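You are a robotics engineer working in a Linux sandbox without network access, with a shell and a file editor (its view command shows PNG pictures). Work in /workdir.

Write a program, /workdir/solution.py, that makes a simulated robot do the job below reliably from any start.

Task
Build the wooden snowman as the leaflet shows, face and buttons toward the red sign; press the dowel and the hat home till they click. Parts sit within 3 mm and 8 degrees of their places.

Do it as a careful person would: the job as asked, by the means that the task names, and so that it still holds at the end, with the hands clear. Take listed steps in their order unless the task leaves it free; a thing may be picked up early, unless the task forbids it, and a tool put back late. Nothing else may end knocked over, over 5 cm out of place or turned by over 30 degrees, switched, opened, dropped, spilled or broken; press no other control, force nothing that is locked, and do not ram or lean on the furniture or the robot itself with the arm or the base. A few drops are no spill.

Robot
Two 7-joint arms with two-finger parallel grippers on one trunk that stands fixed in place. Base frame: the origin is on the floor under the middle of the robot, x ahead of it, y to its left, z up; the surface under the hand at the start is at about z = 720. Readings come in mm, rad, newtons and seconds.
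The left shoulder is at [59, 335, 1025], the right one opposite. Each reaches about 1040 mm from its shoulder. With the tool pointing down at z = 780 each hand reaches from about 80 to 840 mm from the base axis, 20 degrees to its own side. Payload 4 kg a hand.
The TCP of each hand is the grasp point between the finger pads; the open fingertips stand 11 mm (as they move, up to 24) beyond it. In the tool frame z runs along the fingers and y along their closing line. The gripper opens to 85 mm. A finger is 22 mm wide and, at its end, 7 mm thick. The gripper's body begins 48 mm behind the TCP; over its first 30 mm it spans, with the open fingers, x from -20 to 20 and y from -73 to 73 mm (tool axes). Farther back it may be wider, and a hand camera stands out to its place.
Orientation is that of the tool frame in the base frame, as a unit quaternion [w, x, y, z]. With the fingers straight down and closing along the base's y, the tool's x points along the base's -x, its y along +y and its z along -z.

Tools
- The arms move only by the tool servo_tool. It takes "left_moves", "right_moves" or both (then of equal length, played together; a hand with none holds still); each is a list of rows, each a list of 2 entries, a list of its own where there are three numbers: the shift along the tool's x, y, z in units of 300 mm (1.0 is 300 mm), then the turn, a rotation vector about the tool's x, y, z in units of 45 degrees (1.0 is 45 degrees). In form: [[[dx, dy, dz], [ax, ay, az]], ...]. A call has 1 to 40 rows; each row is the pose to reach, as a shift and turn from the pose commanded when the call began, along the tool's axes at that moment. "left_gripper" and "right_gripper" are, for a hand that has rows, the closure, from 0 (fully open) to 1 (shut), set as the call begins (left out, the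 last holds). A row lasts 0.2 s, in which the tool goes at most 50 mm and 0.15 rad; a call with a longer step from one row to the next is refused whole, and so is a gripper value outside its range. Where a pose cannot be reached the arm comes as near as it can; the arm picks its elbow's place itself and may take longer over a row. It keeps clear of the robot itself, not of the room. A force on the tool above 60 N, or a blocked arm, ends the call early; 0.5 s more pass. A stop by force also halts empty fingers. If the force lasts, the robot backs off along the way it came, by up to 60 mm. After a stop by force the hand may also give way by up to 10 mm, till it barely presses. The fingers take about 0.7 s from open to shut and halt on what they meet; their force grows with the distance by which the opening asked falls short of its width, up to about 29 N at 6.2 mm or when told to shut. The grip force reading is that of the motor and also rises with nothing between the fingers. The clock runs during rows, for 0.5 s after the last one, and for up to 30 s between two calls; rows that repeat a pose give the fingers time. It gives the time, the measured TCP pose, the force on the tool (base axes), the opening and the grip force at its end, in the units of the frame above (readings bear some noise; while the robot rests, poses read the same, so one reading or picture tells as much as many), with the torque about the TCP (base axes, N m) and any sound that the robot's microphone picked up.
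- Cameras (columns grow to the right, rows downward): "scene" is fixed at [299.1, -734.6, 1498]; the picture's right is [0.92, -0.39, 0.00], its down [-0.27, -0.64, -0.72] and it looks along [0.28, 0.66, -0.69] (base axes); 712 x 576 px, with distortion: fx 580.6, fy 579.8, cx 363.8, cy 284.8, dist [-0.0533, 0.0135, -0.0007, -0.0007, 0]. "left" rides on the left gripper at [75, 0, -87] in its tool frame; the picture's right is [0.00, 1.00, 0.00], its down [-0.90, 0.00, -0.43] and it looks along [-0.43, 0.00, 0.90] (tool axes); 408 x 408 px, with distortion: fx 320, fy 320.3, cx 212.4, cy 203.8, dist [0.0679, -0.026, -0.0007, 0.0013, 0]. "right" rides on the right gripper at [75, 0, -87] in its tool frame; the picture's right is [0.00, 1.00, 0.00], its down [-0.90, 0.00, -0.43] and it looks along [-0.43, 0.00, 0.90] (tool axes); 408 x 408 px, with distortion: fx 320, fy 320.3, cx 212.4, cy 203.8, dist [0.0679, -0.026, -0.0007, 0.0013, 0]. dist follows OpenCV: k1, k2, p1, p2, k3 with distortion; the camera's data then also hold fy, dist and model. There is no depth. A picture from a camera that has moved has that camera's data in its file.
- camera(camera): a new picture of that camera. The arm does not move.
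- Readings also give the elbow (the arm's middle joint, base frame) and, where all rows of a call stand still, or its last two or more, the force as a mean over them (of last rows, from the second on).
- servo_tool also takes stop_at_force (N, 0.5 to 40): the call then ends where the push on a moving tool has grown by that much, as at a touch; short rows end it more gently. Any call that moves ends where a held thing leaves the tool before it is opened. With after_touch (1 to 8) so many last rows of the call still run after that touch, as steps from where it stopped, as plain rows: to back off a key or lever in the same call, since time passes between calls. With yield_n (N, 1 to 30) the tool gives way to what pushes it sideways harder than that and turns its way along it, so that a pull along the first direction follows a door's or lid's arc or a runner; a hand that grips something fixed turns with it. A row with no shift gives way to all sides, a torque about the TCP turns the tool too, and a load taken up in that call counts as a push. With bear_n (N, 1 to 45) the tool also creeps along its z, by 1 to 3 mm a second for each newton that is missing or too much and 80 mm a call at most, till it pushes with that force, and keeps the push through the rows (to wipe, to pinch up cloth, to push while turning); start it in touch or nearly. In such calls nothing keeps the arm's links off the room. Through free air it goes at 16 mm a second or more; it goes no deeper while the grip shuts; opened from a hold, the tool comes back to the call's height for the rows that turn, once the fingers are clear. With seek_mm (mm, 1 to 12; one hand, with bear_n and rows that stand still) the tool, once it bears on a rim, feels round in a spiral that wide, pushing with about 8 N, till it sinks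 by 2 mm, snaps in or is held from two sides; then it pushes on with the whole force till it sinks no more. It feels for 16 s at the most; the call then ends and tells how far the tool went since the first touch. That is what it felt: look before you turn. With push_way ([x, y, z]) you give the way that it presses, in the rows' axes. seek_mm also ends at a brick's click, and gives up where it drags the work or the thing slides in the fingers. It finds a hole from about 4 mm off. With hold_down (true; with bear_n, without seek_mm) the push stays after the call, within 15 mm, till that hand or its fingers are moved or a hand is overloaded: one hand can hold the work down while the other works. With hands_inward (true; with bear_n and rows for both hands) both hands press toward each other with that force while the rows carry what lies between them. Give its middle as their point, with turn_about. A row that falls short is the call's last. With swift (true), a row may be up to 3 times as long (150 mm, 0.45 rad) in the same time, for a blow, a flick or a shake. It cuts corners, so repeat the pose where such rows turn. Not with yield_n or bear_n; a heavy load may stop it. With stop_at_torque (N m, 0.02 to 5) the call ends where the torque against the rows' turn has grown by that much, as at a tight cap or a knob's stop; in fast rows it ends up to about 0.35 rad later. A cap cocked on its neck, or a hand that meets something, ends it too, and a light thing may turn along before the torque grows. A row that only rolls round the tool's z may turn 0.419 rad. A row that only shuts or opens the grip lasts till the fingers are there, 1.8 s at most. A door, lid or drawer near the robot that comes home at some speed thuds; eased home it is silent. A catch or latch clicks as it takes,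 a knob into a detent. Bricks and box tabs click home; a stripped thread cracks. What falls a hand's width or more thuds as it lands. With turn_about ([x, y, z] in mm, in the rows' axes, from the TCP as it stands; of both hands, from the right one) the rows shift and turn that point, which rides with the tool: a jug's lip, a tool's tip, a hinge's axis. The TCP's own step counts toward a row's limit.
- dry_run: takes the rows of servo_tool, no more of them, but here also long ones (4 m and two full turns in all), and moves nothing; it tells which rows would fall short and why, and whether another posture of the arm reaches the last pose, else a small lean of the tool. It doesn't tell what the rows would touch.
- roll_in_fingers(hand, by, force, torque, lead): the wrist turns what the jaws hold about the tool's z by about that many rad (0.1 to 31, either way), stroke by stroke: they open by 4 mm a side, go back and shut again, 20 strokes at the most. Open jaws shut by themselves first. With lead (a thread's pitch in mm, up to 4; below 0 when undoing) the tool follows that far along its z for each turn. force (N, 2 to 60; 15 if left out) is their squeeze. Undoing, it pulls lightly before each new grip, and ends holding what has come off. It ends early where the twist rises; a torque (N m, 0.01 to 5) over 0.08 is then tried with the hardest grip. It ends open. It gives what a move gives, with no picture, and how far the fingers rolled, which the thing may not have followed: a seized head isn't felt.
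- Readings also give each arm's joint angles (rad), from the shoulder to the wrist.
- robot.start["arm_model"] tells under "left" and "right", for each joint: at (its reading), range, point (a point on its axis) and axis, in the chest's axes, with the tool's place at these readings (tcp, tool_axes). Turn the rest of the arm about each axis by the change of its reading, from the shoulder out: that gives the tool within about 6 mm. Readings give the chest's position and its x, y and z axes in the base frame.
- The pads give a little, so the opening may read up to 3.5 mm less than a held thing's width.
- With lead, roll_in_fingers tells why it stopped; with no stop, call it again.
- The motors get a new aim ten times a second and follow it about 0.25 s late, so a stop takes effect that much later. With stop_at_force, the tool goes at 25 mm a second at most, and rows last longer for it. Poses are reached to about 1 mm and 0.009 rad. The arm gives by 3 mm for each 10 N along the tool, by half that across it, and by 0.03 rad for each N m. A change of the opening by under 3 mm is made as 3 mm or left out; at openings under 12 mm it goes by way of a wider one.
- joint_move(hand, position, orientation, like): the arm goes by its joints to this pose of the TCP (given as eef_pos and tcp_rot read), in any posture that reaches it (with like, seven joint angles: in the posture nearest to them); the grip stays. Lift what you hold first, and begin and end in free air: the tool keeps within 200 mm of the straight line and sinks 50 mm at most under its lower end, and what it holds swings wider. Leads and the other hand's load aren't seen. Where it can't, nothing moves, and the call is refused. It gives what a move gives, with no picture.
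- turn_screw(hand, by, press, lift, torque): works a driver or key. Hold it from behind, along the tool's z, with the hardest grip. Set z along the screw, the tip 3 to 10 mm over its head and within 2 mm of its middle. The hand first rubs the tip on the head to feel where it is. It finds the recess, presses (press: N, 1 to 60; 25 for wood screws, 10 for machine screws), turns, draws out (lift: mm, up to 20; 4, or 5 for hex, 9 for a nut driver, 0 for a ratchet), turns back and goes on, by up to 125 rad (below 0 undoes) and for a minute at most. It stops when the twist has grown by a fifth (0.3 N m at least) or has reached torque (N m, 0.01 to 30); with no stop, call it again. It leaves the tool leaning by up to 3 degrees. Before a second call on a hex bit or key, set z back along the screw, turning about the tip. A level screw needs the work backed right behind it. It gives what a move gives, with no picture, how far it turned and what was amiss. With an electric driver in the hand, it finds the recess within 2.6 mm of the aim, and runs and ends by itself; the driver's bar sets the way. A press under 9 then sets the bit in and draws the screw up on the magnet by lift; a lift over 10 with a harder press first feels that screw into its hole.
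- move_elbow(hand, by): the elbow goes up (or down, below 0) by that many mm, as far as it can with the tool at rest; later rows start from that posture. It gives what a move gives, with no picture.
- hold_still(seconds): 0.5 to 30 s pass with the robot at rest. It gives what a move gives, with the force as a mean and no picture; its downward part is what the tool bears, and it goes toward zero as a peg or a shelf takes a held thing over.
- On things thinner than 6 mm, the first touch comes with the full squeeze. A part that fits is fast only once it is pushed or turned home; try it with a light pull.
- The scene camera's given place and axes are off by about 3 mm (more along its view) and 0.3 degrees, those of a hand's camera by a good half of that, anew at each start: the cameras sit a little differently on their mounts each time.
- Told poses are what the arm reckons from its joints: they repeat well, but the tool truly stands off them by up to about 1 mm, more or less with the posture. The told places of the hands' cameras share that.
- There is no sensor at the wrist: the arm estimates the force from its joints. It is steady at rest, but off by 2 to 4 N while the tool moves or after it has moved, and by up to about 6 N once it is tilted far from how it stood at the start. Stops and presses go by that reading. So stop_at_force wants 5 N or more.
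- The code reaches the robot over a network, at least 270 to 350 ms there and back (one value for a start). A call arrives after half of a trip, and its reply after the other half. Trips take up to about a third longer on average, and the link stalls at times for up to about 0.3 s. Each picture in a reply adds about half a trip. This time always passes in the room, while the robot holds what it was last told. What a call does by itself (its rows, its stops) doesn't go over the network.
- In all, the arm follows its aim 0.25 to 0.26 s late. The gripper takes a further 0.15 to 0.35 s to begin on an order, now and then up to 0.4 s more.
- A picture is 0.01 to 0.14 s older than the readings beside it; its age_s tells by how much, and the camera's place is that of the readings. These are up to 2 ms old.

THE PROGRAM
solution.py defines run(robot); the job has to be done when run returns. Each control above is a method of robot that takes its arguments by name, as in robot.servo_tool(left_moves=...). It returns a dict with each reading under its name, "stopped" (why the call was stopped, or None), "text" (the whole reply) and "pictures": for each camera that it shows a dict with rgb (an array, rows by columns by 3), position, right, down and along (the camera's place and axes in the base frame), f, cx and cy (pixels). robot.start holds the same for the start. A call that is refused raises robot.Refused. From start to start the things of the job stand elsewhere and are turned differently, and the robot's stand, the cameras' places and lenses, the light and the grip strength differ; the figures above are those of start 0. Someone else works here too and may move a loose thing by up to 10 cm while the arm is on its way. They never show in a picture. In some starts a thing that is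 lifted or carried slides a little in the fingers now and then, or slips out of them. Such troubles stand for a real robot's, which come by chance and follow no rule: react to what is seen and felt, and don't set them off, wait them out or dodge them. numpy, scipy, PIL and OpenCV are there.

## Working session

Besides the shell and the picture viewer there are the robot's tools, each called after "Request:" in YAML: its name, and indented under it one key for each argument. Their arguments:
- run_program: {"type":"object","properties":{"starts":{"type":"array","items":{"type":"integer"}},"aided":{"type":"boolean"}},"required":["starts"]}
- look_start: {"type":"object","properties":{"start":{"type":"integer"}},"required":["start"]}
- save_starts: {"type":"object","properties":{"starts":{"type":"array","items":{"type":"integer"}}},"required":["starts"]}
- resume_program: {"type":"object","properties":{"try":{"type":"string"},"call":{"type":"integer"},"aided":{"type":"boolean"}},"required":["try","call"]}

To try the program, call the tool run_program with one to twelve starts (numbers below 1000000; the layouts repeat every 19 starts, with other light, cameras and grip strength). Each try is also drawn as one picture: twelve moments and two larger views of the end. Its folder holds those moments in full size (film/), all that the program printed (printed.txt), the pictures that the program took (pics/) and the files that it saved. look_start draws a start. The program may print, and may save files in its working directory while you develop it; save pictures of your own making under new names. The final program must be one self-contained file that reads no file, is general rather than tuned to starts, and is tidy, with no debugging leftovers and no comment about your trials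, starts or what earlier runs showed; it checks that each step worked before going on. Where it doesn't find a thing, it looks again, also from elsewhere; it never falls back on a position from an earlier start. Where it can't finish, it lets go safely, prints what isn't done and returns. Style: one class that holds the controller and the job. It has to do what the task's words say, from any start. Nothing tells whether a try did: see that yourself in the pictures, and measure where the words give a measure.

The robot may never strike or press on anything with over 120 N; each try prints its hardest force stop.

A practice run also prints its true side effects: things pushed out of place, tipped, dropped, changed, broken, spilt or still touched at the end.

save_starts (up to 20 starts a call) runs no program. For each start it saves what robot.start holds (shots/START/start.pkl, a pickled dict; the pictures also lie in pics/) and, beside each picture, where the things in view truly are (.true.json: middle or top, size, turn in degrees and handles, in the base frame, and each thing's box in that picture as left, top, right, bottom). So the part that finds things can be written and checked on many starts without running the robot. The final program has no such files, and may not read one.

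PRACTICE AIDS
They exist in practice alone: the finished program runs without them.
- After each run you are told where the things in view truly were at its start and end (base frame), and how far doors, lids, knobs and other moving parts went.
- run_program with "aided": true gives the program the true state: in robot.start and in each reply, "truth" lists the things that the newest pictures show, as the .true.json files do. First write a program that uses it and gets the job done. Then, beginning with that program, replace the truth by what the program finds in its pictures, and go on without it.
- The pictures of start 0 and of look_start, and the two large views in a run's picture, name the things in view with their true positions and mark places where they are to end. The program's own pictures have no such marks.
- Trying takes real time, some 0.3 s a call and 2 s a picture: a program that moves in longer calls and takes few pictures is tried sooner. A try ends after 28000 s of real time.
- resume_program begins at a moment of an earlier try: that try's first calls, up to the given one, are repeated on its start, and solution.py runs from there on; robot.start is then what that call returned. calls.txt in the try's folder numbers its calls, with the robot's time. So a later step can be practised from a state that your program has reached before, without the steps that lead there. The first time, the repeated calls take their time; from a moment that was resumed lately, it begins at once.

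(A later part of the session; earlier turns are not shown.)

```bash
cd /workdir && cat src/c_vision.py
```

```text
# ---------------------------------------------------------------- seeing

MOUNT = pose(CAMERA_AT, np.column_stack([Y, np.cross(CAMERA_WAY, Y), CAMERA_WAY]))
BOARD_BLUE = np.array([71.0, 102.0, 141.5])
ALL_WAYS = [Z, -Z] + [heading(k * 137.508, math.degrees(math.asin(k / 450 - 1))) for k in np.arange(900) + 0.5]
FLOOR_PLAN = np.stack(np.broadcast_arrays(np.arange(300, 1000, 3.0), np.arange(-700, 700, 3.0)[:, None], 0), -1)


def project(view, points):
    local = (points - place(view.camera)) @ view.camera[:3, :3]
    x, y = np.moveaxis(local[..., :2] / np.maximum(local[..., 2:], 1), -1, 0)
    k1, k2, p1, p2, k3 = view.dist
    r = np.minimum(x * x + y * y, 2)
    radial = 1 + r * (k1 + r * (k2 + r * k3))
    bent = np.stack([x * radial + 2 * p1 * x * y + p2 * (r + 2 * x * x),
                     y * radial + p1 * (r + 2 * y * y) + 2 * p2 * x * y], -1)
    return bent * view.focal + view.centre


def rays(view, pixels):
    ideal = (np.asarray(pixels, float).reshape(-1, 1, 2) - view.centre) / view.focal
    flat = cv2.undistortPoints(ideal, np.eye(3), view.dist).reshape(-1, 2)
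    return unit(np.column_stack([flat, np.ones(len(flat))]) @ view.camera[:3, :3].T)


def on_level(view, pixels, height):
    """Where the rays through some pixels meet a level plane."""
    ways, eye = rays(view, pixels), place(view.camera)
    return eye + ways * ((height - eye[2]) / np.minimum(ways[:, 2:], -1e-3))


def sample(image, pixels):
    grid = pixels.astype(np.float32).reshape(len(pixels), -1, 2)
    return cv2.remap(image, grid, None, cv2.INTER_LINEAR).reshape(pixels.shape[:-1] + image.shape[2:])


def covered(view, solids, grow):
    """A view in which what these solids hide is marked as unseen."""
    free = view.free.copy()
    for solid in solids:
        if ((solid - place(view.camera)) @ view.camera[:3, 2]).min() > 5:
            hull = cv2.convexHull(project(view, solid).round().astype(np.int32))
            cv2.fillConvexPoly(free, hull, 0)
            cv2.polylines(free, [hull], True, 0, 2 * grow)
    return Record(**{**vars(view), 'free': free})


def finger_solids(opening):
    tip, half = fingertip(opening), opening / 2
    return [solid for side in (1, -1) for solid in (
        box(pose((0, side * (half + 3.7), tip - 19)), 11.2, 3.9, 19.2),
        box(pose((0, side * (half + 14), tip - 48)), 14, 14, 16))]


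def balance(rgb, gains):
    """Gains that give the project board its own blue; the ones so far where too little of it shows.

    Without any so far, the board is taken to be what is bluest."""
    colours = cv2.resize(rgb, (102, 102), interpolation=cv2.INTER_AREA).reshape(-1, 3).astype(float)
    so_far = colours * (1 if gains is None else gains)
    blueness = so_far[:, 2] / (so_far[:, 0] + 8)
    blue = colours[blueness > (0.85 * np.percentile(blueness, 92) if gains is None else 1.45)]
    if len(blue) < 0.08 * len(colours):
        return gains
    return BOARD_BLUE / np.median(blue[blue.sum(1) >= np.median(blue.sum(1))], axis=0)


def make_view(picture, hand, at_tool, mount, opening, gains):
    view = Record(hand=hand, tool=at_tool, camera=at_tool @ mount, dist=np.array(picture['dist'], float),
                  focal=np.array([picture['f'], picture['fy']]), centre=np.array([picture['cx'], picture['cy']]),
                  image=(picture['rgb'] * gains).astype(np.float32), maps={})
    view.free = np.pad(np.ones(np.array(view.image.shape[:2]) - 6, np.float32), 3)
    return covered(view, [carried(at_tool, solid) for solid in finger_solids(opening)], 4)


def ramp(values, none, full):
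    return np.clip((values - none) / (full - none), 0, 1)


def likeness(view, colour):
    """How much each pixel has a colour, from 0 to 1."""
    if not view.maps:
        r, g, b = np.moveaxis(cv2.GaussianBlur(view.image, (0, 0), 0.7), -1, 0)
        light = (r + g + b) / 3
        warm, rosy, sallow = np.array([r - b, r - g, g - b]) / (3 * light + 30)
        plain = ramp(abs(warm + 0.015), 0.09, 0.06)
        view.maps.update({
            'light': light,
            'white': plain * ramp(light, 85, 125),
            'paper': plain * ramp(light, 60, 80),
            'dark': ramp(light, 90, 72) * ramp(abs(warm + 0.02), 0.13, 0.09),
            'red': ramp(rosy, 0.08, 0.16) * ramp(sallow, 0.085, 0.055),
            'orange': ramp(warm, 0.1, 0.2) * ramp(rosy, 0.08, 0.13) * ramp(sallow, 0.03, 0.07),
            'brown': ramp(rosy, -0.01, 0.04) * ramp(rosy, 0.22, 0.17) * ramp(light, 130, 105),
            'wood': ramp(warm, -0.02, 0.07) * ramp(light, 60, 90) * ramp(rosy, 0.14, 0.1),
            'green': ramp(-rosy, 0.04, 0.1) * ramp(sallow, 0.0, 0.05),
            'blue': ramp(-warm, 0.1, 0.16)})
    return view.maps[colour]


def outline(part, frame, view):
    """Points of a part that lie on its outline or on a mark's rim in a view, with their normals there."""
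    points, normals, kinds = [], [], []
    hulls = []
    for solid in part.solids:
        pixels = project(view, carried(frame, solid)).astype(np.float32)
        order = cv2.convexHull(pixels, returnPoints=False)[:, 0]
        hulls.append((solid[np.r_[order, order[0]]], pixels[np.r_[order, order[0]]]))
    for corners, pixels in hulls:
        run = np.r_[0, np.cumsum(norm(np.diff(pixels, axis=0)) + 1e-6)]
        stops = np.arange(0, run[-1], max(2.0, run[-1] / 240))
        edge = np.searchsorted(run, stops, 'right') - 1
        share = ((stops - run[edge]) / np.diff(run)[edge])[:, None]
        way = pixels[edge + 1] - pixels[edge]
        there = pixels[edge] + way * share
        on_part = corners[edge] * (1 - share) + corners[edge + 1] * share
        keep = (on_part[:, 2] > part.shown[0]) & (on_part[:, 2] < part.shown[1])
        for _, other in hulls:
            if other is not pixels:
                keep &= [cv2.pointPolygonTest(other, (float(u), float(v)), True) < -1.5 for u, v in there]
        points.append(on_part[keep])
        normals.append(unit(way[:, ::-1] * [1, -1])[keep])
        kinds.append(np.zeros(keep.sum()))
    for spot in part.marks:
        where = frame @ spot.frame
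        if where[:3, 2] @ unit(place(view.camera) - place(where)) > 0.3:
            rim = carried(spot.frame, RING[::max(1, round(5 / spot.radius))] * spot.radius)
            pixels = project(view, carried(frame, rim))
            way = np.roll(pixels, 1, 0) - np.roll(pixels, -1, 0)
            points.append(rim)
            normals.append(unit(way[:, ::-1] * [1, -1]))
            kinds.append(np.ones(len(rim)))
    return np.concatenate(points), np.concatenate(normals), np.concatenate(kinds) > 0


def edges(part, frame, view, reach):
    """The picture's edges within some pixels of the part's outline."""
    points, normals, is_mark = outline(part, frame, view)
    pixels = project(view, carried(frame, points))
    seen = sample(view.free, pixels) > 0.99
    points, normals, is_mark, pixels = points[seen], normals[seen], is_mark[seen], pixels[seen]
    if not len(points):
        return Record(view=view, points=points, normals=normals, is_mark=is_mark, pixels=pixels, tried=0)
    steps = np.arange(-reach - 1.5, reach + 1.6, 0.5)
    lines = pixels[:, None] + normals[:, None] * steps[:, None]
    sideways = normals[:, None, ::-1] * [0.8, -0.8]
    colours = sum(sample(view.image, lines + sideways * k) for k in (-1, 0, 1)) / 3
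    change = colours[:, 4:] - colours[:, :-4]
    strength = np.where(is_mark[:, None], np.maximum(change.sum(-1), 0) / math.sqrt(3), norm(change))
    offsets = steps[2:-2]
    peaks = (strength[:, 1:-1] >= strength[:, :-2]) & (strength[:, 1:-1] > strength[:, 2:])
    merit = peaks * np.sqrt(strength[:, 1:-1]) * np.exp(-0.5 * (offsets[1:-1] / reach) ** 2)
    own = sample(likeness(view, part.colour), lines)
    merit *= 0.25 + np.where(is_mark[:, None], 0, np.maximum(own[:, :-6] - own[:, 6:], 0))
    best, rows = merit.argmax(1) + 1, np.arange(len(points))
    before, top, after = (strength[rows, best + k] for k in (-1, 0, 1))
    offset = offsets[best] + 0.25 * (after - before) / np.maximum(2 * top - before - after, 1e-3)
    good = (merit.max(1) > 0) & (top > 9)
    return Record(view=view, points=points[good], normals=normals[good], is_mark=is_mark[good],
                  pixels=(pixels + normals * offset[:, None])[good], tried=len(points))


def misses(found, frame):
    """By how many pixels the edges lie outside the outline of a part at this pose."""
    return ((found.pixels - project(found.view, carried(frame, found.points))) * found.normals).sum(-1)


def nudged(frame, change, axes):
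    return moved(turned(frame, axes @ change[3:6]), axes @ change[:3])


def solve(residuals, spread, start, scale):
    """Robust least squares; each unknown is expected at zero within its spread."""
    values = np.array(start, float)
    free = np.flatnonzero(spread)
    for _ in range(3):
        now = residuals(values)
        slopes = np.column_stack([(residuals(values + 0.01 * np.eye(len(values))[i]) - now) / 0.01 for i in free])
        weighted = slopes.T / (1 + (now / scale) ** 2) ** 2
        prior = 1 / spread[free] ** 2
        values[free] -= np.linalg.solve(weighted @ slopes + np.diag(prior), weighted @ now + prior * values[free])
    return values


def fit(part, frame, views, spread, axes=np.eye(3), reaches=(9, 6, 4, 2.5, 1.5)):
    """The pose near a guess at which a part's outline meets the edges, and the share of the outline that does.

    spread tells how far the guess may be off: three shifts and three turns, along the given axes."""
    spread, change = np.r_[spread, 0.5, 0.6], np.zeros(8)
    for reach in reaches:
        found = [edges(part, nudged(frame, change, axes), view, reach) for view in views]
        if sum(len(f.points) for f in found) < 12:
            return frame, 0.0

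        def residuals(values):
            trial = nudged(frame, values, axes)
            return np.concatenate([misses(f, trial) - np.where(f.is_mark, values[7], values[6]) for f in found])
        weight = min(1, 40 * len(views) / sum(len(f.points) for f in found))
        change = solve(residuals, spread * math.sqrt(weight), change, reach * 0.7)
    return nudged(frame, change, axes), (abs(residuals(change)) < 1).sum() / sum(f.tried for f in found)


def window(image, corner, size):
    """A cut of an image that is zero beyond its border."""
    return cv2.warpAffine(image, np.float32([[1, 0, -corner[0]], [0, 1, -corner[1]]]), tuple(int(n) for n in size))


def match(part, frame, view, reach, level=True):
    """Slides a part's silhouette by up to so many pixels to where its colour lies inside and not around it.

    Gives how well it fits there (None where too little of it shows) and the pose, shifted on its level or
    else across the line of sight."""
    eye = place(view.camera)
    solids = solids_of(part, frame)[:1 if part.colour == 'orange' else None]
    if min(((solid - eye) @ view.camera[:3, 2]).min() for solid in solids) < 30:
        return None, frame
    pixels = [project(view, solid) for solid in solids]
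    band = max(3, round(4 * view.focal[0] / norm(place(frame) - eye)))
    corner = np.floor(np.concatenate(pixels).min(0)) - band - 2
    size = (np.concatenate(pixels).max(0) - corner + band + 3).astype(int)
    inside = np.zeros(size[::-1], np.float32)
    for hull in pixels:
        cv2.fillConvexPoly(inside, cv2.convexHull(((hull - corner) * 16).astype(np.int32)), 1, shift=4)
    around = cv2.dilate(inside, cv2.getStructuringElement(cv2.MORPH_ELLIPSE, (2 * band + 1,) * 2)) - inside
    free = window(view.free, corner - reach, size + 2 * reach)
    colour = window(likeness(view, part.colour), corner - reach, size + 2 * reach) * free
    seen = [cv2.matchTemplate(free, kernel, cv2.TM_CCORR) for kernel in (inside, around)]
    within, without = (cv2.matchTemplate(colour, kernel, cv2.TM_CCORR) / (area + 1)
                       for kernel, area in zip((inside, around), seen))
    shown = np.minimum(seen[0] / inside.sum(), seen[1] / around.sum() * 1.3)
    scores = (within - without) * ramp(shown, 0.1, 0.5)
    row, column = np.unravel_index(scores.argmax(), scores.shape)
    if shown[row, column] < 0.3:
        return None, frame
    pixel = project(view, place(frame)) + [column - reach, row - reach]
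    at = on_level(view, pixel, place(frame)[2]) if level else eye + rays(view, pixel) * norm(place(frame) - eye)
    return float(scores[row, column]), pose(at[0], frame[:3, :3])


def patches(part, view, height, count=6):
    """The places on a level where a view shows a patch of a part's colour and breadth."""
    depth = (place(view.camera)[2] - height) / max(0.5, -view.camera[2, 2])
    breadth = max(3.0, 2 * part.radius * view.focal[0] / depth)
    colour = likeness(view, part.colour) * view.free
    stands_out = cv2.GaussianBlur(colour, (0, 0), breadth / 4) - 1.3 * cv2.GaussianBlur(colour, (0, 0), breadth * 0.8)
    spacing = int(min(max(breadth, part.half * view.focal[0] / depth), 40)) | 1
    rows, columns = np.nonzero((stands_out >= cv2.dilate(stands_out, np.ones((spacing, spacing)))) & (stands_out > 0.04))
    order = np.argsort(-stands_out[rows, columns])[:count]
    return on_level(view, np.column_stack([columns, rows])[order], height) if len(order) else []


def agreement(part, frame, views):
    """How well some views agree that a part lies at this pose."""
    scores = [score for score, _ in (match(part, frame, view, 2) for view in views) if score is not None]
    return (sum(scores) + max(scores)) / (len(scores) + 1) if scores else 0.0


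def sightings(part, attitudes, views):
    """Where a part may lie in one of its attitudes: (score, pose), the likeliest first."""
    found = []
    for view in views:
        for at in patches(part, view, np.mean([place(frame)[2] for frame in attitudes])):
            reach = int(max(min(part.half, 55), 0.7 * part.radius) * view.focal[0] / norm(at - place(view.camera)))
            pixel = project(view, at)
            tries = [match(part, pose(on_level(view, pixel, place(frame)[2])[0], frame[:3, :3]), view, reach)
                     for frame in attitudes]
            score, frame = max(tries, key=lambda entry: entry[0] or 0)
            if (score or 0) > 0.3:
                frame = match(part, frame, view, 6)[1]
                found.append((agreement(part, frame, views), frame))
    kept = []
    for score, frame in sorted(found, key=lambda entry: -entry[0]):
        if all(norm((place(frame) - place(other))[:2]) > 20 + min(part.half / 2, 16) for _, other in kept):
            kept.append((score, frame))
    return kept


def mark_scores(part, frames, views):
    """For each pose of a ball, how much of its holes and dots falls on dark places of the pictures."""
    scores = np.zeros(len(frames))
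    for view in views:
        eye, light = place(view.camera), likeness(view, 'light')
        scale = view.focal[0] / norm(place(frames[0]) - eye)
        kernel = cv2.getStructuringElement(cv2.MORPH_ELLIPSE, (int(14 * scale) | 1,) * 2)
        dark = cv2.GaussianBlur(1 - light / (cv2.morphologyEx(light, cv2.MORPH_CLOSE, kernel) + 1), (0, 0), 0.4 * scale)
        evidence = (np.minimum(dark, 0.6) - 0.15) * view.free
        for spot in part.marks:
            points = carried(frames @ spot.frame, np.vstack([np.zeros(3), RING[::12] * 0.55 * spot.radius]))
            facing = ((frames[:, :3, :3] @ spot.frame[:3, 2]) * unit(eye - points[:, 0])).sum(-1)
            scores += sample(evidence, project(view, points)).mean(-1) * ramp(facing, 0.12, 0.45) * min(spot.radius, 3.5)
    return scores


def likeliest_turn(part, frame, views, ways):
    """The pose of a ball, its bore along one of these ways, that its marks tell; and its lead over all others.

    Where they tell nothing, it is the one most like the given pose."""
    axes = np.array([along(place(frame), way) for way in ways])
    bores = mark_scores(Record(marks=part.marks[:2]), axes, views) + 99 * (abs(axes[:, 2, 2]) > 0.9999)
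    axes = axes[np.argsort(-bores)[:26]]
    frames = (axes[:, None] @ np.array([turn(Z * yaw) for yaw in range(0, 360, 360 if part.round else 4)])).reshape(-1, 4, 4)
    scores = mark_scores(part, frames, views) + 0.4 * (abs(frames[:, 2, 2]) > 0.999)
    scores -= norm(turn_of(inverse(frame) @ frames)) / 600
    best = frames[scores.argmax()]
    alike = abs(frames[:, :3, 2] @ best[:3, 2]) > 0.9 if part.round else norm(turn_of(inverse(best) @ frames)) < 25
    return best, scores.max() - scores[~alike].max(initial=0 if len(ways) > 2 else -9)


def banded(frame, views):
    """The crown's pose with the green band at its lower end."""
    def green(end):
        band = carried(frame, RING * PARTS['crown'].radius + Z * end * 10)
        outward = RING @ frame[:3, :3].T
        return sum((sample(likeness(view, 'green') * view.free, project(view, band))
                    * ((outward * unit(place(view.camera) - band)).sum(-1) > 0.2)).sum() for view in views)
    return frame if green(-1) >= green(1) else frame @ turn(X * 180)


def forked(frame, views, ends):
    """A twig's pose, turned about its stem and with either of these ends leading, whose branches lie on brown."""
    frames = frame @ np.array([turn(X * end) @ turn(Z * roll) for end in ends for roll in range(-90, 90, 5)])
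    points = carried(frames, np.array([(0, side * out, 19 + 0.76 * out) for side in (1, -1) for out in (5, 7, 9)]))
    scores = np.zeros(len(frames))
    for view in views:
        across = unit(np.cross(frame[:3, 2], place(frame) - place(view.camera)))
        beside_stem = ramp(abs((points - place(frame)) @ across), 2.5, 4.5)
        scores += (sample((likeness(view, 'brown') - 0.5) * view.free, project(view, points)) * beside_stem).sum(-1)
    return frames[(scores + 0.5 * frames[:, 2, 0]).argmax()]


def crossing(points, views):
    """The point nearest to the lines of sight through one point for each view."""
    across = [np.eye(3) - np.outer(way, way) for way in (unit(p - place(view.camera)) for p, view in zip(points, views))]
    weights = np.array(across) + 1e-3 * np.eye(3)
    return np.linalg.solve(weights.sum(0), sum(weight @ point for weight, point in zip(weights, points)))


def recognised(part, guesses, views, spread, reach=30):
    """The best fit of a part that sets out from some guesses at its pose: (pose, share of its outline seen)."""
    tries = []
    for guess in guesses:
        found = [(view, *match(part, guess, view, reach)) for view in views]
        found = [(view, score, place(frame)) for view, score, frame in found if score is not None]
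        if found:
            seen, scores, points = zip(*found)
            tries.append((np.mean(scores), pose(crossing(points, seen), guess[:3, :3])))
    starts = [frame for score, frame in sorted(tries, key=lambda entry: -entry[0])[:3] if score > 0.3]
    fits = [(guesses[0], 0)] + [fit(part, frame, views, spread) for frame in starts + guesses * (len(guesses) == 1)]
    if len(guesses) == 1 and max(share for _, share in fits) < 0.75:
        fits += [fit(part, moved(guesses[0], 4 * way), views, spread) for way in (X, Y, -X, -Y)]
    return max(fits, key=lambda entry: entry[1])


def fitted_mount(views, stands):
    """The camera's mount, and the stand's place, at which the stand lies alike in all views."""
    found = [edges(PARTS['stand'], stand, view, 1.5) for view, stand in zip(views, stands)]
    middle = pose((*place(np.mean(stands, 0))[:2], BOARD + PARTS['stand'].half))

    def residuals(values):
        result = []
        for f, stand in zip(found, stands):
            f.view.camera = f.view.tool @ MOUNT @ nudged(pose(), values, np.eye(3))
            gaps = misses(f, pose(place(middle) + values[6:9], stand[:3, :3])) - np.where(f.is_mark, values[10], values[9])
            result.append(gaps * np.where(f.is_mark, 0.25, 0.15))
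        return np.concatenate(result)
    values = solve(residuals, np.array([1.6, 1.6, 2.5, 0.17, 0.17, 0.17, 9, 9, 0.2, 0.3, 0.6]), np.zeros(11), 10)
    return MOUNT @ nudged(pose(), values, np.eye(3)), place(middle) + values[6:9]


def from_above(views, colour, height):
    """Where on the floor plan the views show a colour at this height."""
    pixels = [project(view, FLOOR_PLAN + Z * height) for view in views]
    shown = sum(sample(likeness(view, colour) * view.free, at) for view, at in zip(views, pixels))
    return (shown > 0.5 * sum(sample(view.free, at) for view, at in zip(views, pixels)) + 0.1).astype(np.uint8)


def board_in(views):
    """The corners of the project board, or None if it is unseen."""
    blue = cv2.morphologyEx(from_above(views, 'blue', BOARD), cv2.MORPH_OPEN, np.ones((9, 9)))
    points = FLOOR_PLAN[blue > 0][:, :2].astype(np.float32)
    return cv2.boxPoints(cv2.minAreaRect(points)) if len(points) > 1000 else None


def leaflet_in(views):
    """The pose of the leaflet's sheet: at the middle of its foot, x into it, z up along it. None if unseen."""
    xs, ys = FLOOR_PLAN[0, :, 0], FLOOR_PLAN[:, 0, 1]
    paper = cv2.morphologyEx(from_above(views, 'paper', TABLE) * (xs > 500), cv2.MORPH_OPEN, np.ones((4, 4)))
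    count, labels, stats, _ = cv2.connectedComponentsWithStats(cv2.dilate(paper, np.ones((21, 1))))
    if count < 2 or stats[1:, cv2.CC_STAT_HEIGHT].max() < 80:
        return None
    sheet = (labels == 1 + stats[1:, cv2.CC_STAT_HEIGHT].argmax()) & (paper > 0)
    y, x = ys[sheet.any(1)], xs[sheet.argmax(1)][sheet.any(1)]
    slants = np.radians(np.arange(-20, 20.1, 0.5))
    depths = x - np.tan(slants)[:, None] * y
    votes = (abs(depths[:, :, None] - depths[:, None]) < 4).sum(-1)
    best, anchor = np.unravel_index(votes.argmax(), votes.shape)
    middle = np.mean(np.percentile(y[abs(depths[best] - depths[best, anchor]) < 6], [1, 99]))
    foot = (depths[best, anchor] + math.tan(slants[best]) * middle - 4, middle, TABLE)
    return pose(foot) @ turn(Z * -math.degrees(slants[best])) @ turn(Y * LEAFLET_SLANT)
```

```bash
cd /workdir && cat src/f_look.py
```

```text
    # ------------------------------------------------------------ finding the things

    def look(self, target, eyes, distance=160, hands=HANDS, ignore=()):
        """A picture of a point from the best of some (direction, cost) that has a free line of sight."""
        choices = []
        for way, cost in eyes:
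            gap = self.gaps(target + np.outer(np.linspace(30, distance, 14), way), ignore).min()
            eye = along(target + way * distance, -way)
            choices += [(eye @ turn(Z * roll) @ turn(X * -8) @ inverse(MOUNT), cost + 15 * max(0, 12 - gap))
                        for roll in range(0, 360, 30) if gap > 0]
        return self.picture(self.nearest_to(target, choices, FULL_OPENING, hands=hands))

    def unhidden(self, view, frame, ignore):
        """A view without the things that stand between its camera and a pose, and without the brim behind the crown."""
        eye = place(view.camera)
        solids = [solid for name, other in self.where.items() if name not in (*ignore, 'stand', 'dowel')
                  and norm(place(other) - eye) < norm(place(frame) - eye) for solid in solids_of(PARTS[name], other)]
        if 'crown' in ignore and 'brim' in self.built:
            solids += solids_of(PARTS['brim'], self.where['brim'])
        if 'dowel' in self.built and 'dowel' not in ignore:
            above = (inverse(self.where['dowel']) @ frame)[2, 3] + 10
            solids += solids_of(cut(PARTS['dowel'], min(above, 70), 80), self.where['dowel'])
        return covered(view, solids, 3)

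    def overview(self, round_number):
        """Pictures of the whole table from above, from other places in each round."""
        x, tilt = ((590, 25.5), (500, 25.5), (640, 45))[round_number % 3]
        views = []
        for hand, y in (('left', 330), ('right', -110), ('right', -370), ('left', 90)):
            goal = viewpoint(np.array([x, y, BOARD]), 450, tool((0, 0, 0), 0, tilt, 180)[:3, :3], 0)
            if self.go(hand, goal, None if self.held[hand] else FULL_OPENING):
                views.append(self.picture(hand))
        return views

    def survey(self, wanted):
        """Finds the loose things anew, and looks from elsewhere as long as one of the wanted ones is missing."""
        for round_number in range(3):
            views = self.overview(round_number)
            if self.leaflet is None:
                self.leaflet, self.board = leaflet_in(views), board_in(views)
            solids = [solid for name in self.built for solid in solids_of(PARTS[name], self.where[name])]
            if self.leaflet is not None:
                solids.append(box(self.leaflet @ pose(Z * 100), 1, 215, 100))
            self.identify([covered(view, solids, 2) for view in views])
            if all(name in self.where for name in wanted):
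                return
        raise RuntimeError('cannot see the ' + ' or the '.join(name for name in wanted if name not in self.where))

    def identify(self, views):
        """Gives each loose part the likeliest place that the views show and that no likelier part takes."""
        loose = [name for name in STEPS if name not in self.built]
        if 'stand' not in self.where:
            loose.append('stand')
        for name in loose:
            self.where.pop(name, None)
        for rank, least in ((0, 0.55), (1, 0.5), (0, 0.35), (1, 0.35)):
            found = [(score + 0.15 * (name in TWIGS and self.within_board(place(frame)) > 0), name, frame)
                     for name in loose if name not in self.where for model, frames in restings(name)[rank:rank + 1]
                     for score, frame in sightings(model, frames, views)]
            for score, name, frame in sorted(found, key=lambda entry: -entry[0]):
                taken = any(norm((place(frame) - place(self.where[other]))[:2]) < 18 for other in loose if other in self.where)
                if score > least and name not in self.where and not taken:
                    self.where[name] = frame
        if all(name in loose and name in self.where for name in TWIGS):
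            self.where.update(zip(TWIGS, sorted((self.where[name] for name in TWIGS), key=lambda frame: -frame[1, 3])))
        for name in RESTS:
            if name in self.where and name + ' rest' not in self.rests:
                self.note_rest(name)

    def within_board(self, point):
        """How far inside the board's edge a point lies."""
        return 100 if self.board is None else cv2.pointPolygonTest(self.board, (point[0], point[1]), True)

    def note_rest(self, name):
        (radius, half, height), frame = RESTS[name], self.where[name]
        self.rests[name + ' rest'] = shape('blue', radius, half, []), moved(frame, Z * (BOARD + height - frame[2, 3]))

    def stand_in(self, view):
        """The stand's pose in a view, turned as its sign tells; None if it isn't about where it was."""
        stand = self.where['stand']
        view = self.unhidden(view, stand, ('sign',))
        yaws = range(-20, 21, 10) if 'sign' in self.where else range(0, 360, 10)
        sign, share = recognised(PARTS['sign'], [stand @ turn(Z * yaw) @ SIGN_AT for yaw in yaws], [view],
                                 [2, 2, 0.5, 0, 0, 5], 12)
        stand = along(place(stand), Z, (place(sign) - place(stand)) @ sign[:3, 0] * sign[:3, 0])
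        stand, rim_share = recognised(PARTS['stand'], [stand], [covered(view, solids_of(PARTS['sign'], sign), 6)],
                                      [3, 3, 4, 0, 0, 0])
        return stand if share > 0.5 and rim_share > 0.7 else None

    def set_stand(self, stand):
        """Notes the stand's pose, and with it that of everything on it."""
        stand = pose((*place(stand)[:2], BOARD + PARTS['stand'].half), stand[:3, :3])
        change = stand @ inverse(self.where['stand'])
        for name, frame in self.where.items():
            if name in self.built or name in STEPS and self.is_mounted(name, frame):
                self.where[name] = change @ frame
        self.where['stand'], self.where['sign'] = stand, stand @ SIGN_AT

    def find_stand(self):
        """Measures where the stand is now and where its sign faces."""
        for attempt in range(3):
            eyes = [(heading(180 + aside + 100 * attempt, rise), abs(aside) / 3 + abs(rise - 55))
                    for aside in range(-60, 61, 30) for rise in (40, 55, 70)]
            stand = self.stand_in(self.look(place(self.where['stand']), eyes, 230, ignore=('stand', 'sign', *STEPS)))
            if stand is not None:
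                return self.set_stand(stand)
            found = sightings(PARTS['stand'], restings('stand')[0][1], self.overview(attempt))
            if found:
                self.set_stand(pose(place(found[0][1]), self.where['stand'][:3, :3]))
                del self.where['sign']
        raise RuntimeError('cannot see the stand with its sign')

    def calibrate(self, hand):
        """Measures how a camera sits on its hand, from pictures of the stand with the hand rolled four ways."""
        top = place(self.where['stand']) + Z * PARTS['stand'].half
        azimuth = bearing(top - self.arms[hand].points[1])
        views, stands = [], []
        for roll, distance in ((180, 240), (180, 150), (-70 * SIDE[hand], 150), (0, 150)):
            choices = [(viewpoint(top, distance + more, tool(top, azimuth, 25, roll + aside)[:3, :3], 0), more + abs(aside))
                       for more in (0, 40) for aside in (0, -30, 30)]
            if self.go_to_best(hand, choices):
                view = self.picture(hand)
                stand = self.stand_in(view)
                if stand is not None:
                    views.append(covered(view, solids_of(PARTS['sign'], stand @ SIGN_AT), 6))
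                    stands.append(stand)
                    self.set_stand(stand)
        if len(views) < 3 or np.ptp(place(np.array(stands)), axis=0)[:2].max() > 12:
            raise RuntimeError(f'the {hand} camera did not get a steady sight of the stand')
        self.mount[hand], middle = fitted_mount(views, stands)
        self.set_stand(pose(middle, self.where['stand'][:3, :3]))
        self.calibrated.add(hand)

    def model(self, name, frame):
        """The model of as much of a part as shows at this pose."""
        part = PARTS[name]
        if name == 'dowel' and frame[2, 2] > 0.9:
            return STANDING_DOWEL
        if name in PLUGGED and self.is_mounted(name, frame):
            return cut(part, SOCKET_DEPTH - part.half, 99)
        return cut(part, 2 - part.half, part.half - 2) if part.colour == 'white' and name in self.built else part

    def under_head(self, name):
        return name == 'scarf' and 'head' in self.built

    def on_rest(self, name, frame):
        height = PARTS[name].raised
        return bool(height) and abs(frame[2, 3] - BOARD - height) < 3 and frame[2, 3] - underside(PARTS[name], frame) < 11

    def inspect(self, name):
        """Measures a part's pose from two or more sides; tells whether it was there."""
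        part, frame = PARTS[name], self.where[name]
        mounted = self.is_mounted(name, frame)
        guesses = [pose(place(frame), way[:3, :3]) for _, ways in restings(name) for way in ways
                   if name != 'dowel' or abs(way[2, 2] - frame[2, 2]) < 0.5]
        if mounted:
            guesses = [frame @ turn(Z * yaw) for yaw in range(0, 360, 5 if name == 'scarf' else 360)]
        rise = 45 if part.colour == 'white' or name in ('dowel', 'crown') else 60
        if mounted:
            rise = 50 if name == 'scarf' else 25
        front = bearing(frame[:3, 0]) + TAILS * (name == 'scarf') if mounted and name in FACING else None
        views, sides, ignore = [], [], [name, name + ' rest'] + ['head'] * self.under_head(name)
        while True:
            eyes = [(heading(azimuth, up), abs(up - rise) + (0 if front is None else abs(wrapped(azimuth - front)) / 2))
                    for azimuth in range(0, 360, 30) for up in (rise - 15, rise, rise + 15)
                    if all(45 < abs(wrapped(azimuth - side)) < (135 if len(sides) == 1 else 181) for side in sides)]
            view = self.look(place(frame), eyes, 140 + part.half, ignore=ignore)
            views.append(self.unhidden(view, frame, (name,)))
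            sides.append(bearing(place(view.camera) - place(frame)))
            tilt = 0 if part.colour == 'white' else 6
            frame, share = recognised(self.model(name, frame), guesses, views, [3, 3, 4, tilt, tilt, 8],
                                      70 if name in TWIGS and not mounted else 30)
            lead = math.inf
            if name in TWIGS and share > 0.3:
                frame = forked(frame, views, [0] if mounted else [0, 180])
                frame, share = fit(self.model(name, frame), frame, views, [2, 2, 2, 3, 3, 3], reaches=(6, 4, 2.5, 1.5))
                share *= mounted or agreement(part, frame, views) > 0.5
            elif part.colour == 'white' and share > 0.3:
                ways = ALL_WAYS[:1 if name in self.built else 2 if mounted else None]
                frame, lead = likeliest_turn(part, pose(place(frame), self.where[name][:3, :3]), views, ways)
                frame, share = fit(self.model(name, frame), frame, views, [1, 1, 1, 2, 2, 4], reaches=(4, 2.5, 1.5))
                front = None if part.round else bearing(frame[:3, 0])
            self.trace(name, frame, share, lead, views)
            if share < (0.3 if len(views) == 1 else part.sure):
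                return False
            if len(views) > 1 and lead > 1.0 or len(views) > 3:
                break
        self.where[name] = self.settled(name, banded(frame, views) if name == 'crown' and not mounted else frame)
        self.where.update({plug: self.seat(plug) for plug in PLUGGED if plug in self.built and HOSTS[plug] == name})
        if self.on_rest(name, self.where[name]):
            self.note_rest(name)
        return True

    def settled(self, name, frame):
        """A measured pose, made level and set on its support where it nearly is."""
        part, frame = PARTS[name], righted(name, frame)
        if self.is_mounted(name, frame) and name not in ('large ball', 'buttoned ball', 'scarf', 'head', 'brim'):
            return frame
        way = frame[:3, 2]
        if name == 'dowel' and way[2] > 0.9:
            return moved(frame, way * (BOARD - underside(part, frame)))
        level = Z * np.sign(way[2]) if abs(way[2]) > 0.7 else unit(way * [1, 1, 0])
        if norm(swing(way, level)) < 5:
            frame = turned(frame, swing(way, level))
        if name in PLUGGED and frame[2, 0] > 0.97:
            frame = along(place(frame), frame[:3, 2], Z)
        gaps = [height - underside(part, frame) for height in (TABLE, BOARD)]
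        gaps += [BOARD + part.raised - frame[2, 3]] if part.raised else []
        gaps += [self.seat(name)[2, 3] - frame[2, 3]] if name in STACKED else []
        gap = min(gaps, key=abs)
        return moved(frame, Z * gap) if abs(gap) < 2.5 else frame

    def locate(self, name):
        """Measures where a part is: where it was, or else on the snowman, or else anywhere on the table."""
        if name in self.where and self.inspect(name):
            return
        self.find_stand()
        self.where[name] = self.seat(name)
        if self.inspect(name):
            return
        if name not in self.built:
            self.survey([name])
            if self.inspect(name):
                return
        raise RuntimeError(f'cannot make out how the {name} lies')
```

```bash
cd /workdir && cat src/e_motion.py src/z_run.py
```

```text
# ---------------------------------------------------------------- the robot and its job

HIGH, SWING_HEIGHT = 970.0, 1060.0
TRIES = 12
JOINT_STIFFNESS = 1.0e6


class SnowmanBuilder:
    """Controls both arms and builds the snowman step by step, checking each step by eye or by feel."""

    def __init__(self, robot):
        self.robot = robot
        self.readings = dict(robot.start)
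        chest = pose(robot.start['chest position'], np.array(robot.start['chest axes']).T)
        self.arms = {hand: arm_of(robot.start['arm_model'][hand], chest) for hand in HANDS}
        self.aim = {hand: self.tool(hand) for hand in HANDS}
        self.slack = dict(self.aim)
        self.mount = {hand: MOUNT for hand in HANDS}
        self.gains = {hand: balance(robot.start['pictures'][hand]['rgb'], None) for hand in HANDS}
        self.held = {hand: None for hand in HANDS}
        self.where = {}
        self.rests = {}
        self.board = None
        self.leaflet = None
        self.calibrated = set()
        self.built = set()
        self.clicks = 0
        self.snapped = set()
        self.tried = []
        self.prodded = set()
        self.handled = []

    # ------------------------------------------------------------ readings

    def tool(self, hand):
        rotation = Rotation.from_quat(np.roll(self.readings[hand + '_tcp_rot'], -1))
        return pose(self.readings[hand + '_eef_pos'], rotation.as_matrix())

    def joints(self, hand):
        return np.array(self.readings[hand + '_joint angles'])

    def opening(self, hand):
        return min(self.readings[hand + '_gripper_width'], FULL_OPENING)

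    def force(self, hand):
        return np.array(self.readings[hand + '_ft_force'])

    def note(self, reply):
        """Takes in a reply, and raises if a hand has lost what it held."""
        self.readings.update(reply)
        self.clicks += any(text.startswith('heard') and ('snap' in text or 'click' in text)
                           for text in reply['text'].splitlines())
        for hand, load in self.held.items():
            if load and self.opening(hand) < 0.5 * load.width:
                self.held[hand], self.aim[hand] = None, self.tool(hand)
                raise RuntimeError(f'the {load.name} slipped out of the fingers')

    def picture(self, hand):
        picture = self.robot.camera(camera=hand)['pictures'][hand]
        self.gains[hand] = balance(picture['rgb'], self.gains[hand])
        return make_view(picture, hand, self.tool(hand), self.mount[hand], self.opening(hand), self.gains[hand])

    # ------------------------------------------------------------ room to move

    def gaps(self, points, ignore=()):
        """How far each point is from the nearest known thing on the table."""
        gap = np.full(points.shape[:-1], 1e3)
        things = {**{name: (PARTS[name], frame) for name, frame in self.where.items()}, **self.rests}
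        for name, (part, frame) in things.items():
            if name not in ignore:
                gap = np.minimum(gap, distance_from(part, frame, points) + 2 * part.soft)
        if self.leaflet is not None:
            ahead, aside, up = np.moveaxis((points - place(self.leaflet)) @ self.leaflet[:3, :3], -1, 0)
            gap = np.minimum(gap, np.hypot(np.maximum(-ahead, 0), np.maximum(np.maximum(abs(aside) - 230, up - 330), 0)))
        return gap

    def hand_balls(self, hand, opening=None):
        balls = gripper_balls(self.opening(hand) if opening is None else opening)
        if self.held[hand] is None:
            return balls
        return np.vstack([balls, balls_of(PARTS[self.held[hand].name], self.held[hand].grip)])

    def clearance(self, hand, joints, opening=None, ignore=()):
        """The least gap in each posture between an arm and the things, the table or the other arm."""
        points, radii = arm_balls(self.arms[hand], joints, self.hand_balls(hand, opening))
        gap = self.gaps(points, ignore) - radii
        gap = np.minimum(gap, points[..., 2] - radii - np.where(radii < 4, TABLE - 3, BOARD))
        if 'other arm' not in ignore:
            other = OTHER[hand]
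            others, sizes = arm_balls(self.arms[other], self.joints(other), self.hand_balls(other))
            gap = np.minimum(gap, (norm(points[..., None, :] - others) - sizes).min(-1) - radii - 15)
        return gap.min(-1)

    # ------------------------------------------------------------ moving

    def servo(self, hand, path, opening=None, **options):
        """Sends the tool through these poses; tells whether it was let go all the way."""
        while path:
            base = inverse(self.aim[hand])
            steps = list(itertools.takewhile(lambda step: norm(turn_of(step)) < 165, (base @ p for p in path[:40])))
            options[hand + '_moves'] = [[(place(s) / 300).tolist(), (turn_of(s) / 45).tolist()] for s in steps]
            if opening is not None:
                options[hand + '_gripper'] = float(np.clip(1 - opening / FULL_OPENING, 0, 1))
            reply = self.robot.servo_tool(**options)
            self.note(reply)
            if reply['stopped'] or 'short' in reply['text']:
                self.aim[hand] = self.tool(hand)
                if not (self.held[hand] and 'left the tool' in str(reply['stopped'])):
                    return False
                offsets = inverse(self.aim[hand]) @ np.array(path[:len(steps)])
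                path = path[(norm(place(offsets)) + 5 * norm(turn_of(offsets))).argmin():]
            else:
                self.aim[hand], path = path[len(steps) - 1], path[len(steps):]
        return True

    def move(self, hand, goal, step=20, opening=None, rest=1, **options):
        return self.servo(hand, line(self.aim[hand], goal, step) + [goal] * rest, opening, **options)

    def pace(self, hand):
        """The length of a row through free air."""
        return 30 if self.held[hand] else 45

    def set_opening(self, hand, opening):
        for _ in range(3):
            if self.servo(hand, [self.aim[hand]] * 2, opening):
                break

    def ready_fingers(self, hand, opening):
        """Opens or shuts empty fingers, after drawing them back from what they would touch."""
        widths = np.linspace(self.opening(hand), opening, 5)
        if min(self.clearance(hand, self.joints(hand), width) for width in widths) < 5:
            self.move(hand, self.aim[hand] @ pose(-Z * 50))
        self.set_opening(hand, opening)

    def give(self, hand, way):
        """How the tool shifts and turns for each newton that pushes it along a direction."""
        jac = jacobian(*forward(self.arms[hand], self.joints(hand)), 1)
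        change, fingers = jac @ jac[:3].T @ way / JOINT_STIFFNESS, self.tool(hand)[:3, 2]
        return np.r_[change[:3] + 0.15 * (way + fingers * (fingers @ way)), np.degrees(change[3:])]

    def push(self, hand, goal, way, limit, point=np.zeros(3), step=2.5, stay=False):
        """Moves along a direction to a pose in short steps, till a click or a force limit in N, and stays or eases off.

        A point of the tool is steered along its line against the arm's give. Tells how far short it ends."""
        def miss():
            return place(goal @ pose(point)) - place(self.tool(hand) @ pose(point))
        clicks, give, left = self.clicks, self.give(hand, way), miss() @ way
        soft = give[:3] @ way
        free_trim = place(self.aim[hand] @ pose(point)) - place(self.tool(hand) @ pose(point))
        load_trim, lag, blocked, going = np.zeros(3), 0.0, 0.0, True

        def aim(short, lag):
            at = moved(goal, free_trim + load_trim * lag - way * short)
            return nudged(at, give * lag / soft, np.eye(3))
        for _ in range(60):
            if left < 0.4 or lag > limit * soft or self.clicks > clicks or not going:
                break
            stride = min(step, left + 0.3)
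            depth, short = left - stride - lag, left - stride * (1 - blocked)
            going = self.move(hand, aim(short, short - depth), step=step + 2)
            before, left = left, miss() @ way
            lag, blocked = left - depth, np.clip(1.3 - 1.6 * (before - left) / stride, 0, 1)
            if lag < 3:
                free_trim = free_trim + 0.4 * (miss() - way * left)
            else:
                load_trim = load_trim + 0.4 * (miss() - way * left) / lag
        self.slack[hand] = aim(left, 0) if lag > 1.5 and going else self.aim[hand]
        if lag > 1.5 and going and not stay:
            self.move(hand, self.slack[hand], step=8)
        return left

    def way_up(self, hand, start, posture, height, is_free):
        """A free way from a pose up to a height, and its postures; None if the arm has none."""
        arm = self.arms[hand]
        inward = unit((arm.points[1] - place(start)) * [1, 1, 0])
        shapes = (height, 0), (height - 50, 120), (0, 120), (0, 220)
        for retreat, (knee, back) in itertools.product((0, 60, 140), shapes):
            clear = start @ pose(-Z * retreat)
            corners = [start, clear, raised(clear, knee), moved(raised(clear, height), inward * back)]
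            path = [start] + [at for one, other in zip(corners, corners[1:]) if (one != other).any()
                              for at in line(one, other, self.pace(hand))]
            joints = followed(arm, posture, path)
            if joints is not None and is_free(joints):
                return path, joints
        return None

    def routes(self, hand, goal, posture, is_free):
        """Ways to a pose, the lowest first; each is a list of legs (by joints or not, poses, postures)."""
        arm, start = self.arms[hand], self.aim[hand]
        for height in (0, max(place(start)[2], place(goal)[2]) + 40, HIGH, SWING_HEIGHT):
            ends = [self.way_up(hand, *end, height, is_free) for end in ((start, self.joints(hand)), (goal, posture))]
            if None in ends:
                continue
            (rise, risen), (sink, sunk) = ends[0], (part[::-1] for part in ends[1])
            for laps in (0, 1, -1):
                path = line(rise[-1], sink[0], self.pace(hand), laps) + sink[1:]
                crossed = followed(arm, risen[-1], path) if len(path) < 70 else None
                if crossed is not None:
                    yield [(False, rise[1:] + path, np.vstack([risen, crossed]))]
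            if height == SWING_HEIGHT:
                yield [(False, rise, risen), (True, sink[:1], sunk[:1]), (False, sink, sunk)]

    def go(self, hand, goal, opening=None, may_park=True, may_swing=True):
        """Brings the tool to a pose by a way that touches nothing; tells whether it got there."""
        if opening is not None and abs(opening - self.opening(hand)) > 5:
            self.ready_fingers(hand, opening)
        self.relax(hand)
        arm = self.arms[hand]
        (easy,), (room,) = postures(arm, [goal])
        at_ends = min(self.clearance(hand, easy, opening, ('other arm',)),
                      self.clearance(hand, self.joints(hand), opening))
        needed = min(12, 0.7 * at_ends, at_ends - 1.5)

        def is_free(joints):
            return self.clearance(hand, np.vstack([joints, (joints[1:] + joints[:-1]) / 2]), opening).min() >= needed
        best = None
        for legs in self.routes(hand, goal, easy, is_free):
            if not all(is_free(leg[2]) for leg in legs) or len(legs) > 1 and not may_swing:
                continue
            joints = np.vstack([leg[2] for leg in legs])
            rooms = joint_room(arm, joints)
            strain = max(0, abs(joints[-1] - easy)[:4].max() - 0.3) + 3 * max(0, min(room, 0.3) - rooms[-1]) \
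                + 5 * max(0, min(rooms[0], room, 0.2) - 0.03 - rooms.min())
            cost = len(joints) + 100 * strain + 30 * len(legs)
            if best is None or cost < best[0]:
                best = cost, legs
            if strain == 0 and len(joints) < 45:
                break
        if best is None:
            return may_park and self.park(OTHER[hand]) and self.go(hand, goal, opening, False)
        for by_joints, path, joints in best[1]:
            if by_joints and not self.swing_over(hand, path[0], joints[-1]):
                return self.go(hand, goal, opening, may_park, False)
            if not by_joints and not self.servo(hand, path + [path[-1]], opening):
                return False
        return True

    def relax(self, hand):
        """Turns joints that stand at their limits away from them, where there is room for that."""
        arm, joints = self.arms[hand], self.joints(hand)
        if joint_room(arm, joints) < 0.06:
            low, high = arm.limits[:, 0] + [0.25, 0.25, 0.25, 0.55, 0.25, 0.25, 0.25], arm.limits[:, 1] - 0.25
            way = np.linspace(joints, np.clip(joints, low, high), 8)
            gaps, frames = self.clearance(hand, way), forward(arm, way)[0]
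            if gaps.min() > min(5, gaps[0] - 1):
                self.servo(hand, list(self.aim[hand] @ inverse(frames[0]) @ frames))

    def swing_over(self, hand, goal, posture):
        """Moves an arm by its joints into another posture; tells whether it could."""
        orientation = np.roll(Rotation.from_matrix(goal[:3, :3]).as_quat(), 1)
        try:
            reply = self.robot.joint_move(hand=hand, position=place(goal).tolist(), orientation=orientation.tolist(),
                                          like=posture.tolist())
        except self.robot.Refused:
            return False
        self.note(reply)
        self.aim[hand] = self.tool(hand) if reply['stopped'] else goal
        return not reply['stopped']

    def park(self, hand):
        """Takes an empty hand out of the other one's way; tells whether it moved."""
        spot = np.array([430, SIDE[hand] * 430, HIGH + 30])
        if self.held[hand] or norm(place(self.aim[hand]) - spot) < 60:
            return False
        return self.go_to_best(hand, [(tool(spot, azimuth), 0) for azimuth in range(0, 360, 30)], may_park=False)

    def go_to_best(self, hand, choices, opening=None, margin=12, may_park=True):
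        """Goes to the best of several (pose, cost) that is in reach and clear; tells whether there was one."""
        if not choices:
            return False
        joints, room = postures(self.arms[hand], [goal for goal, _ in choices])
        costs = [cost for _, cost in choices] + 8 * abs(joints - self.joints(hand)).sum(-1) + cramp(room)
        idle = ('other arm',) if may_park and not self.held[OTHER[hand]] else ()
        usable = (room > 0.12) & (self.clearance(hand, joints, opening, idle) > margin)
        order = [i for i in np.argsort(costs) if usable[i]]
        return any(self.go(hand, choices[i][0], opening, may_park) for i in order[:8])

    def nearest_to(self, point, choices, opening, margin=12, hands=HANDS):
        """Brings the nearest empty hand that can to the best of several (pose, cost), and tells which it is."""
        for hand in sorted(hands, key=lambda side: norm(self.arms[side].points[1] - point)):
            if not self.held[hand] and self.go_to_best(hand, choices, opening, margin):
                return hand
        raise LookupError('no hand can get there')


def run(robot):
    SnowmanBuilder(robot).build()
```

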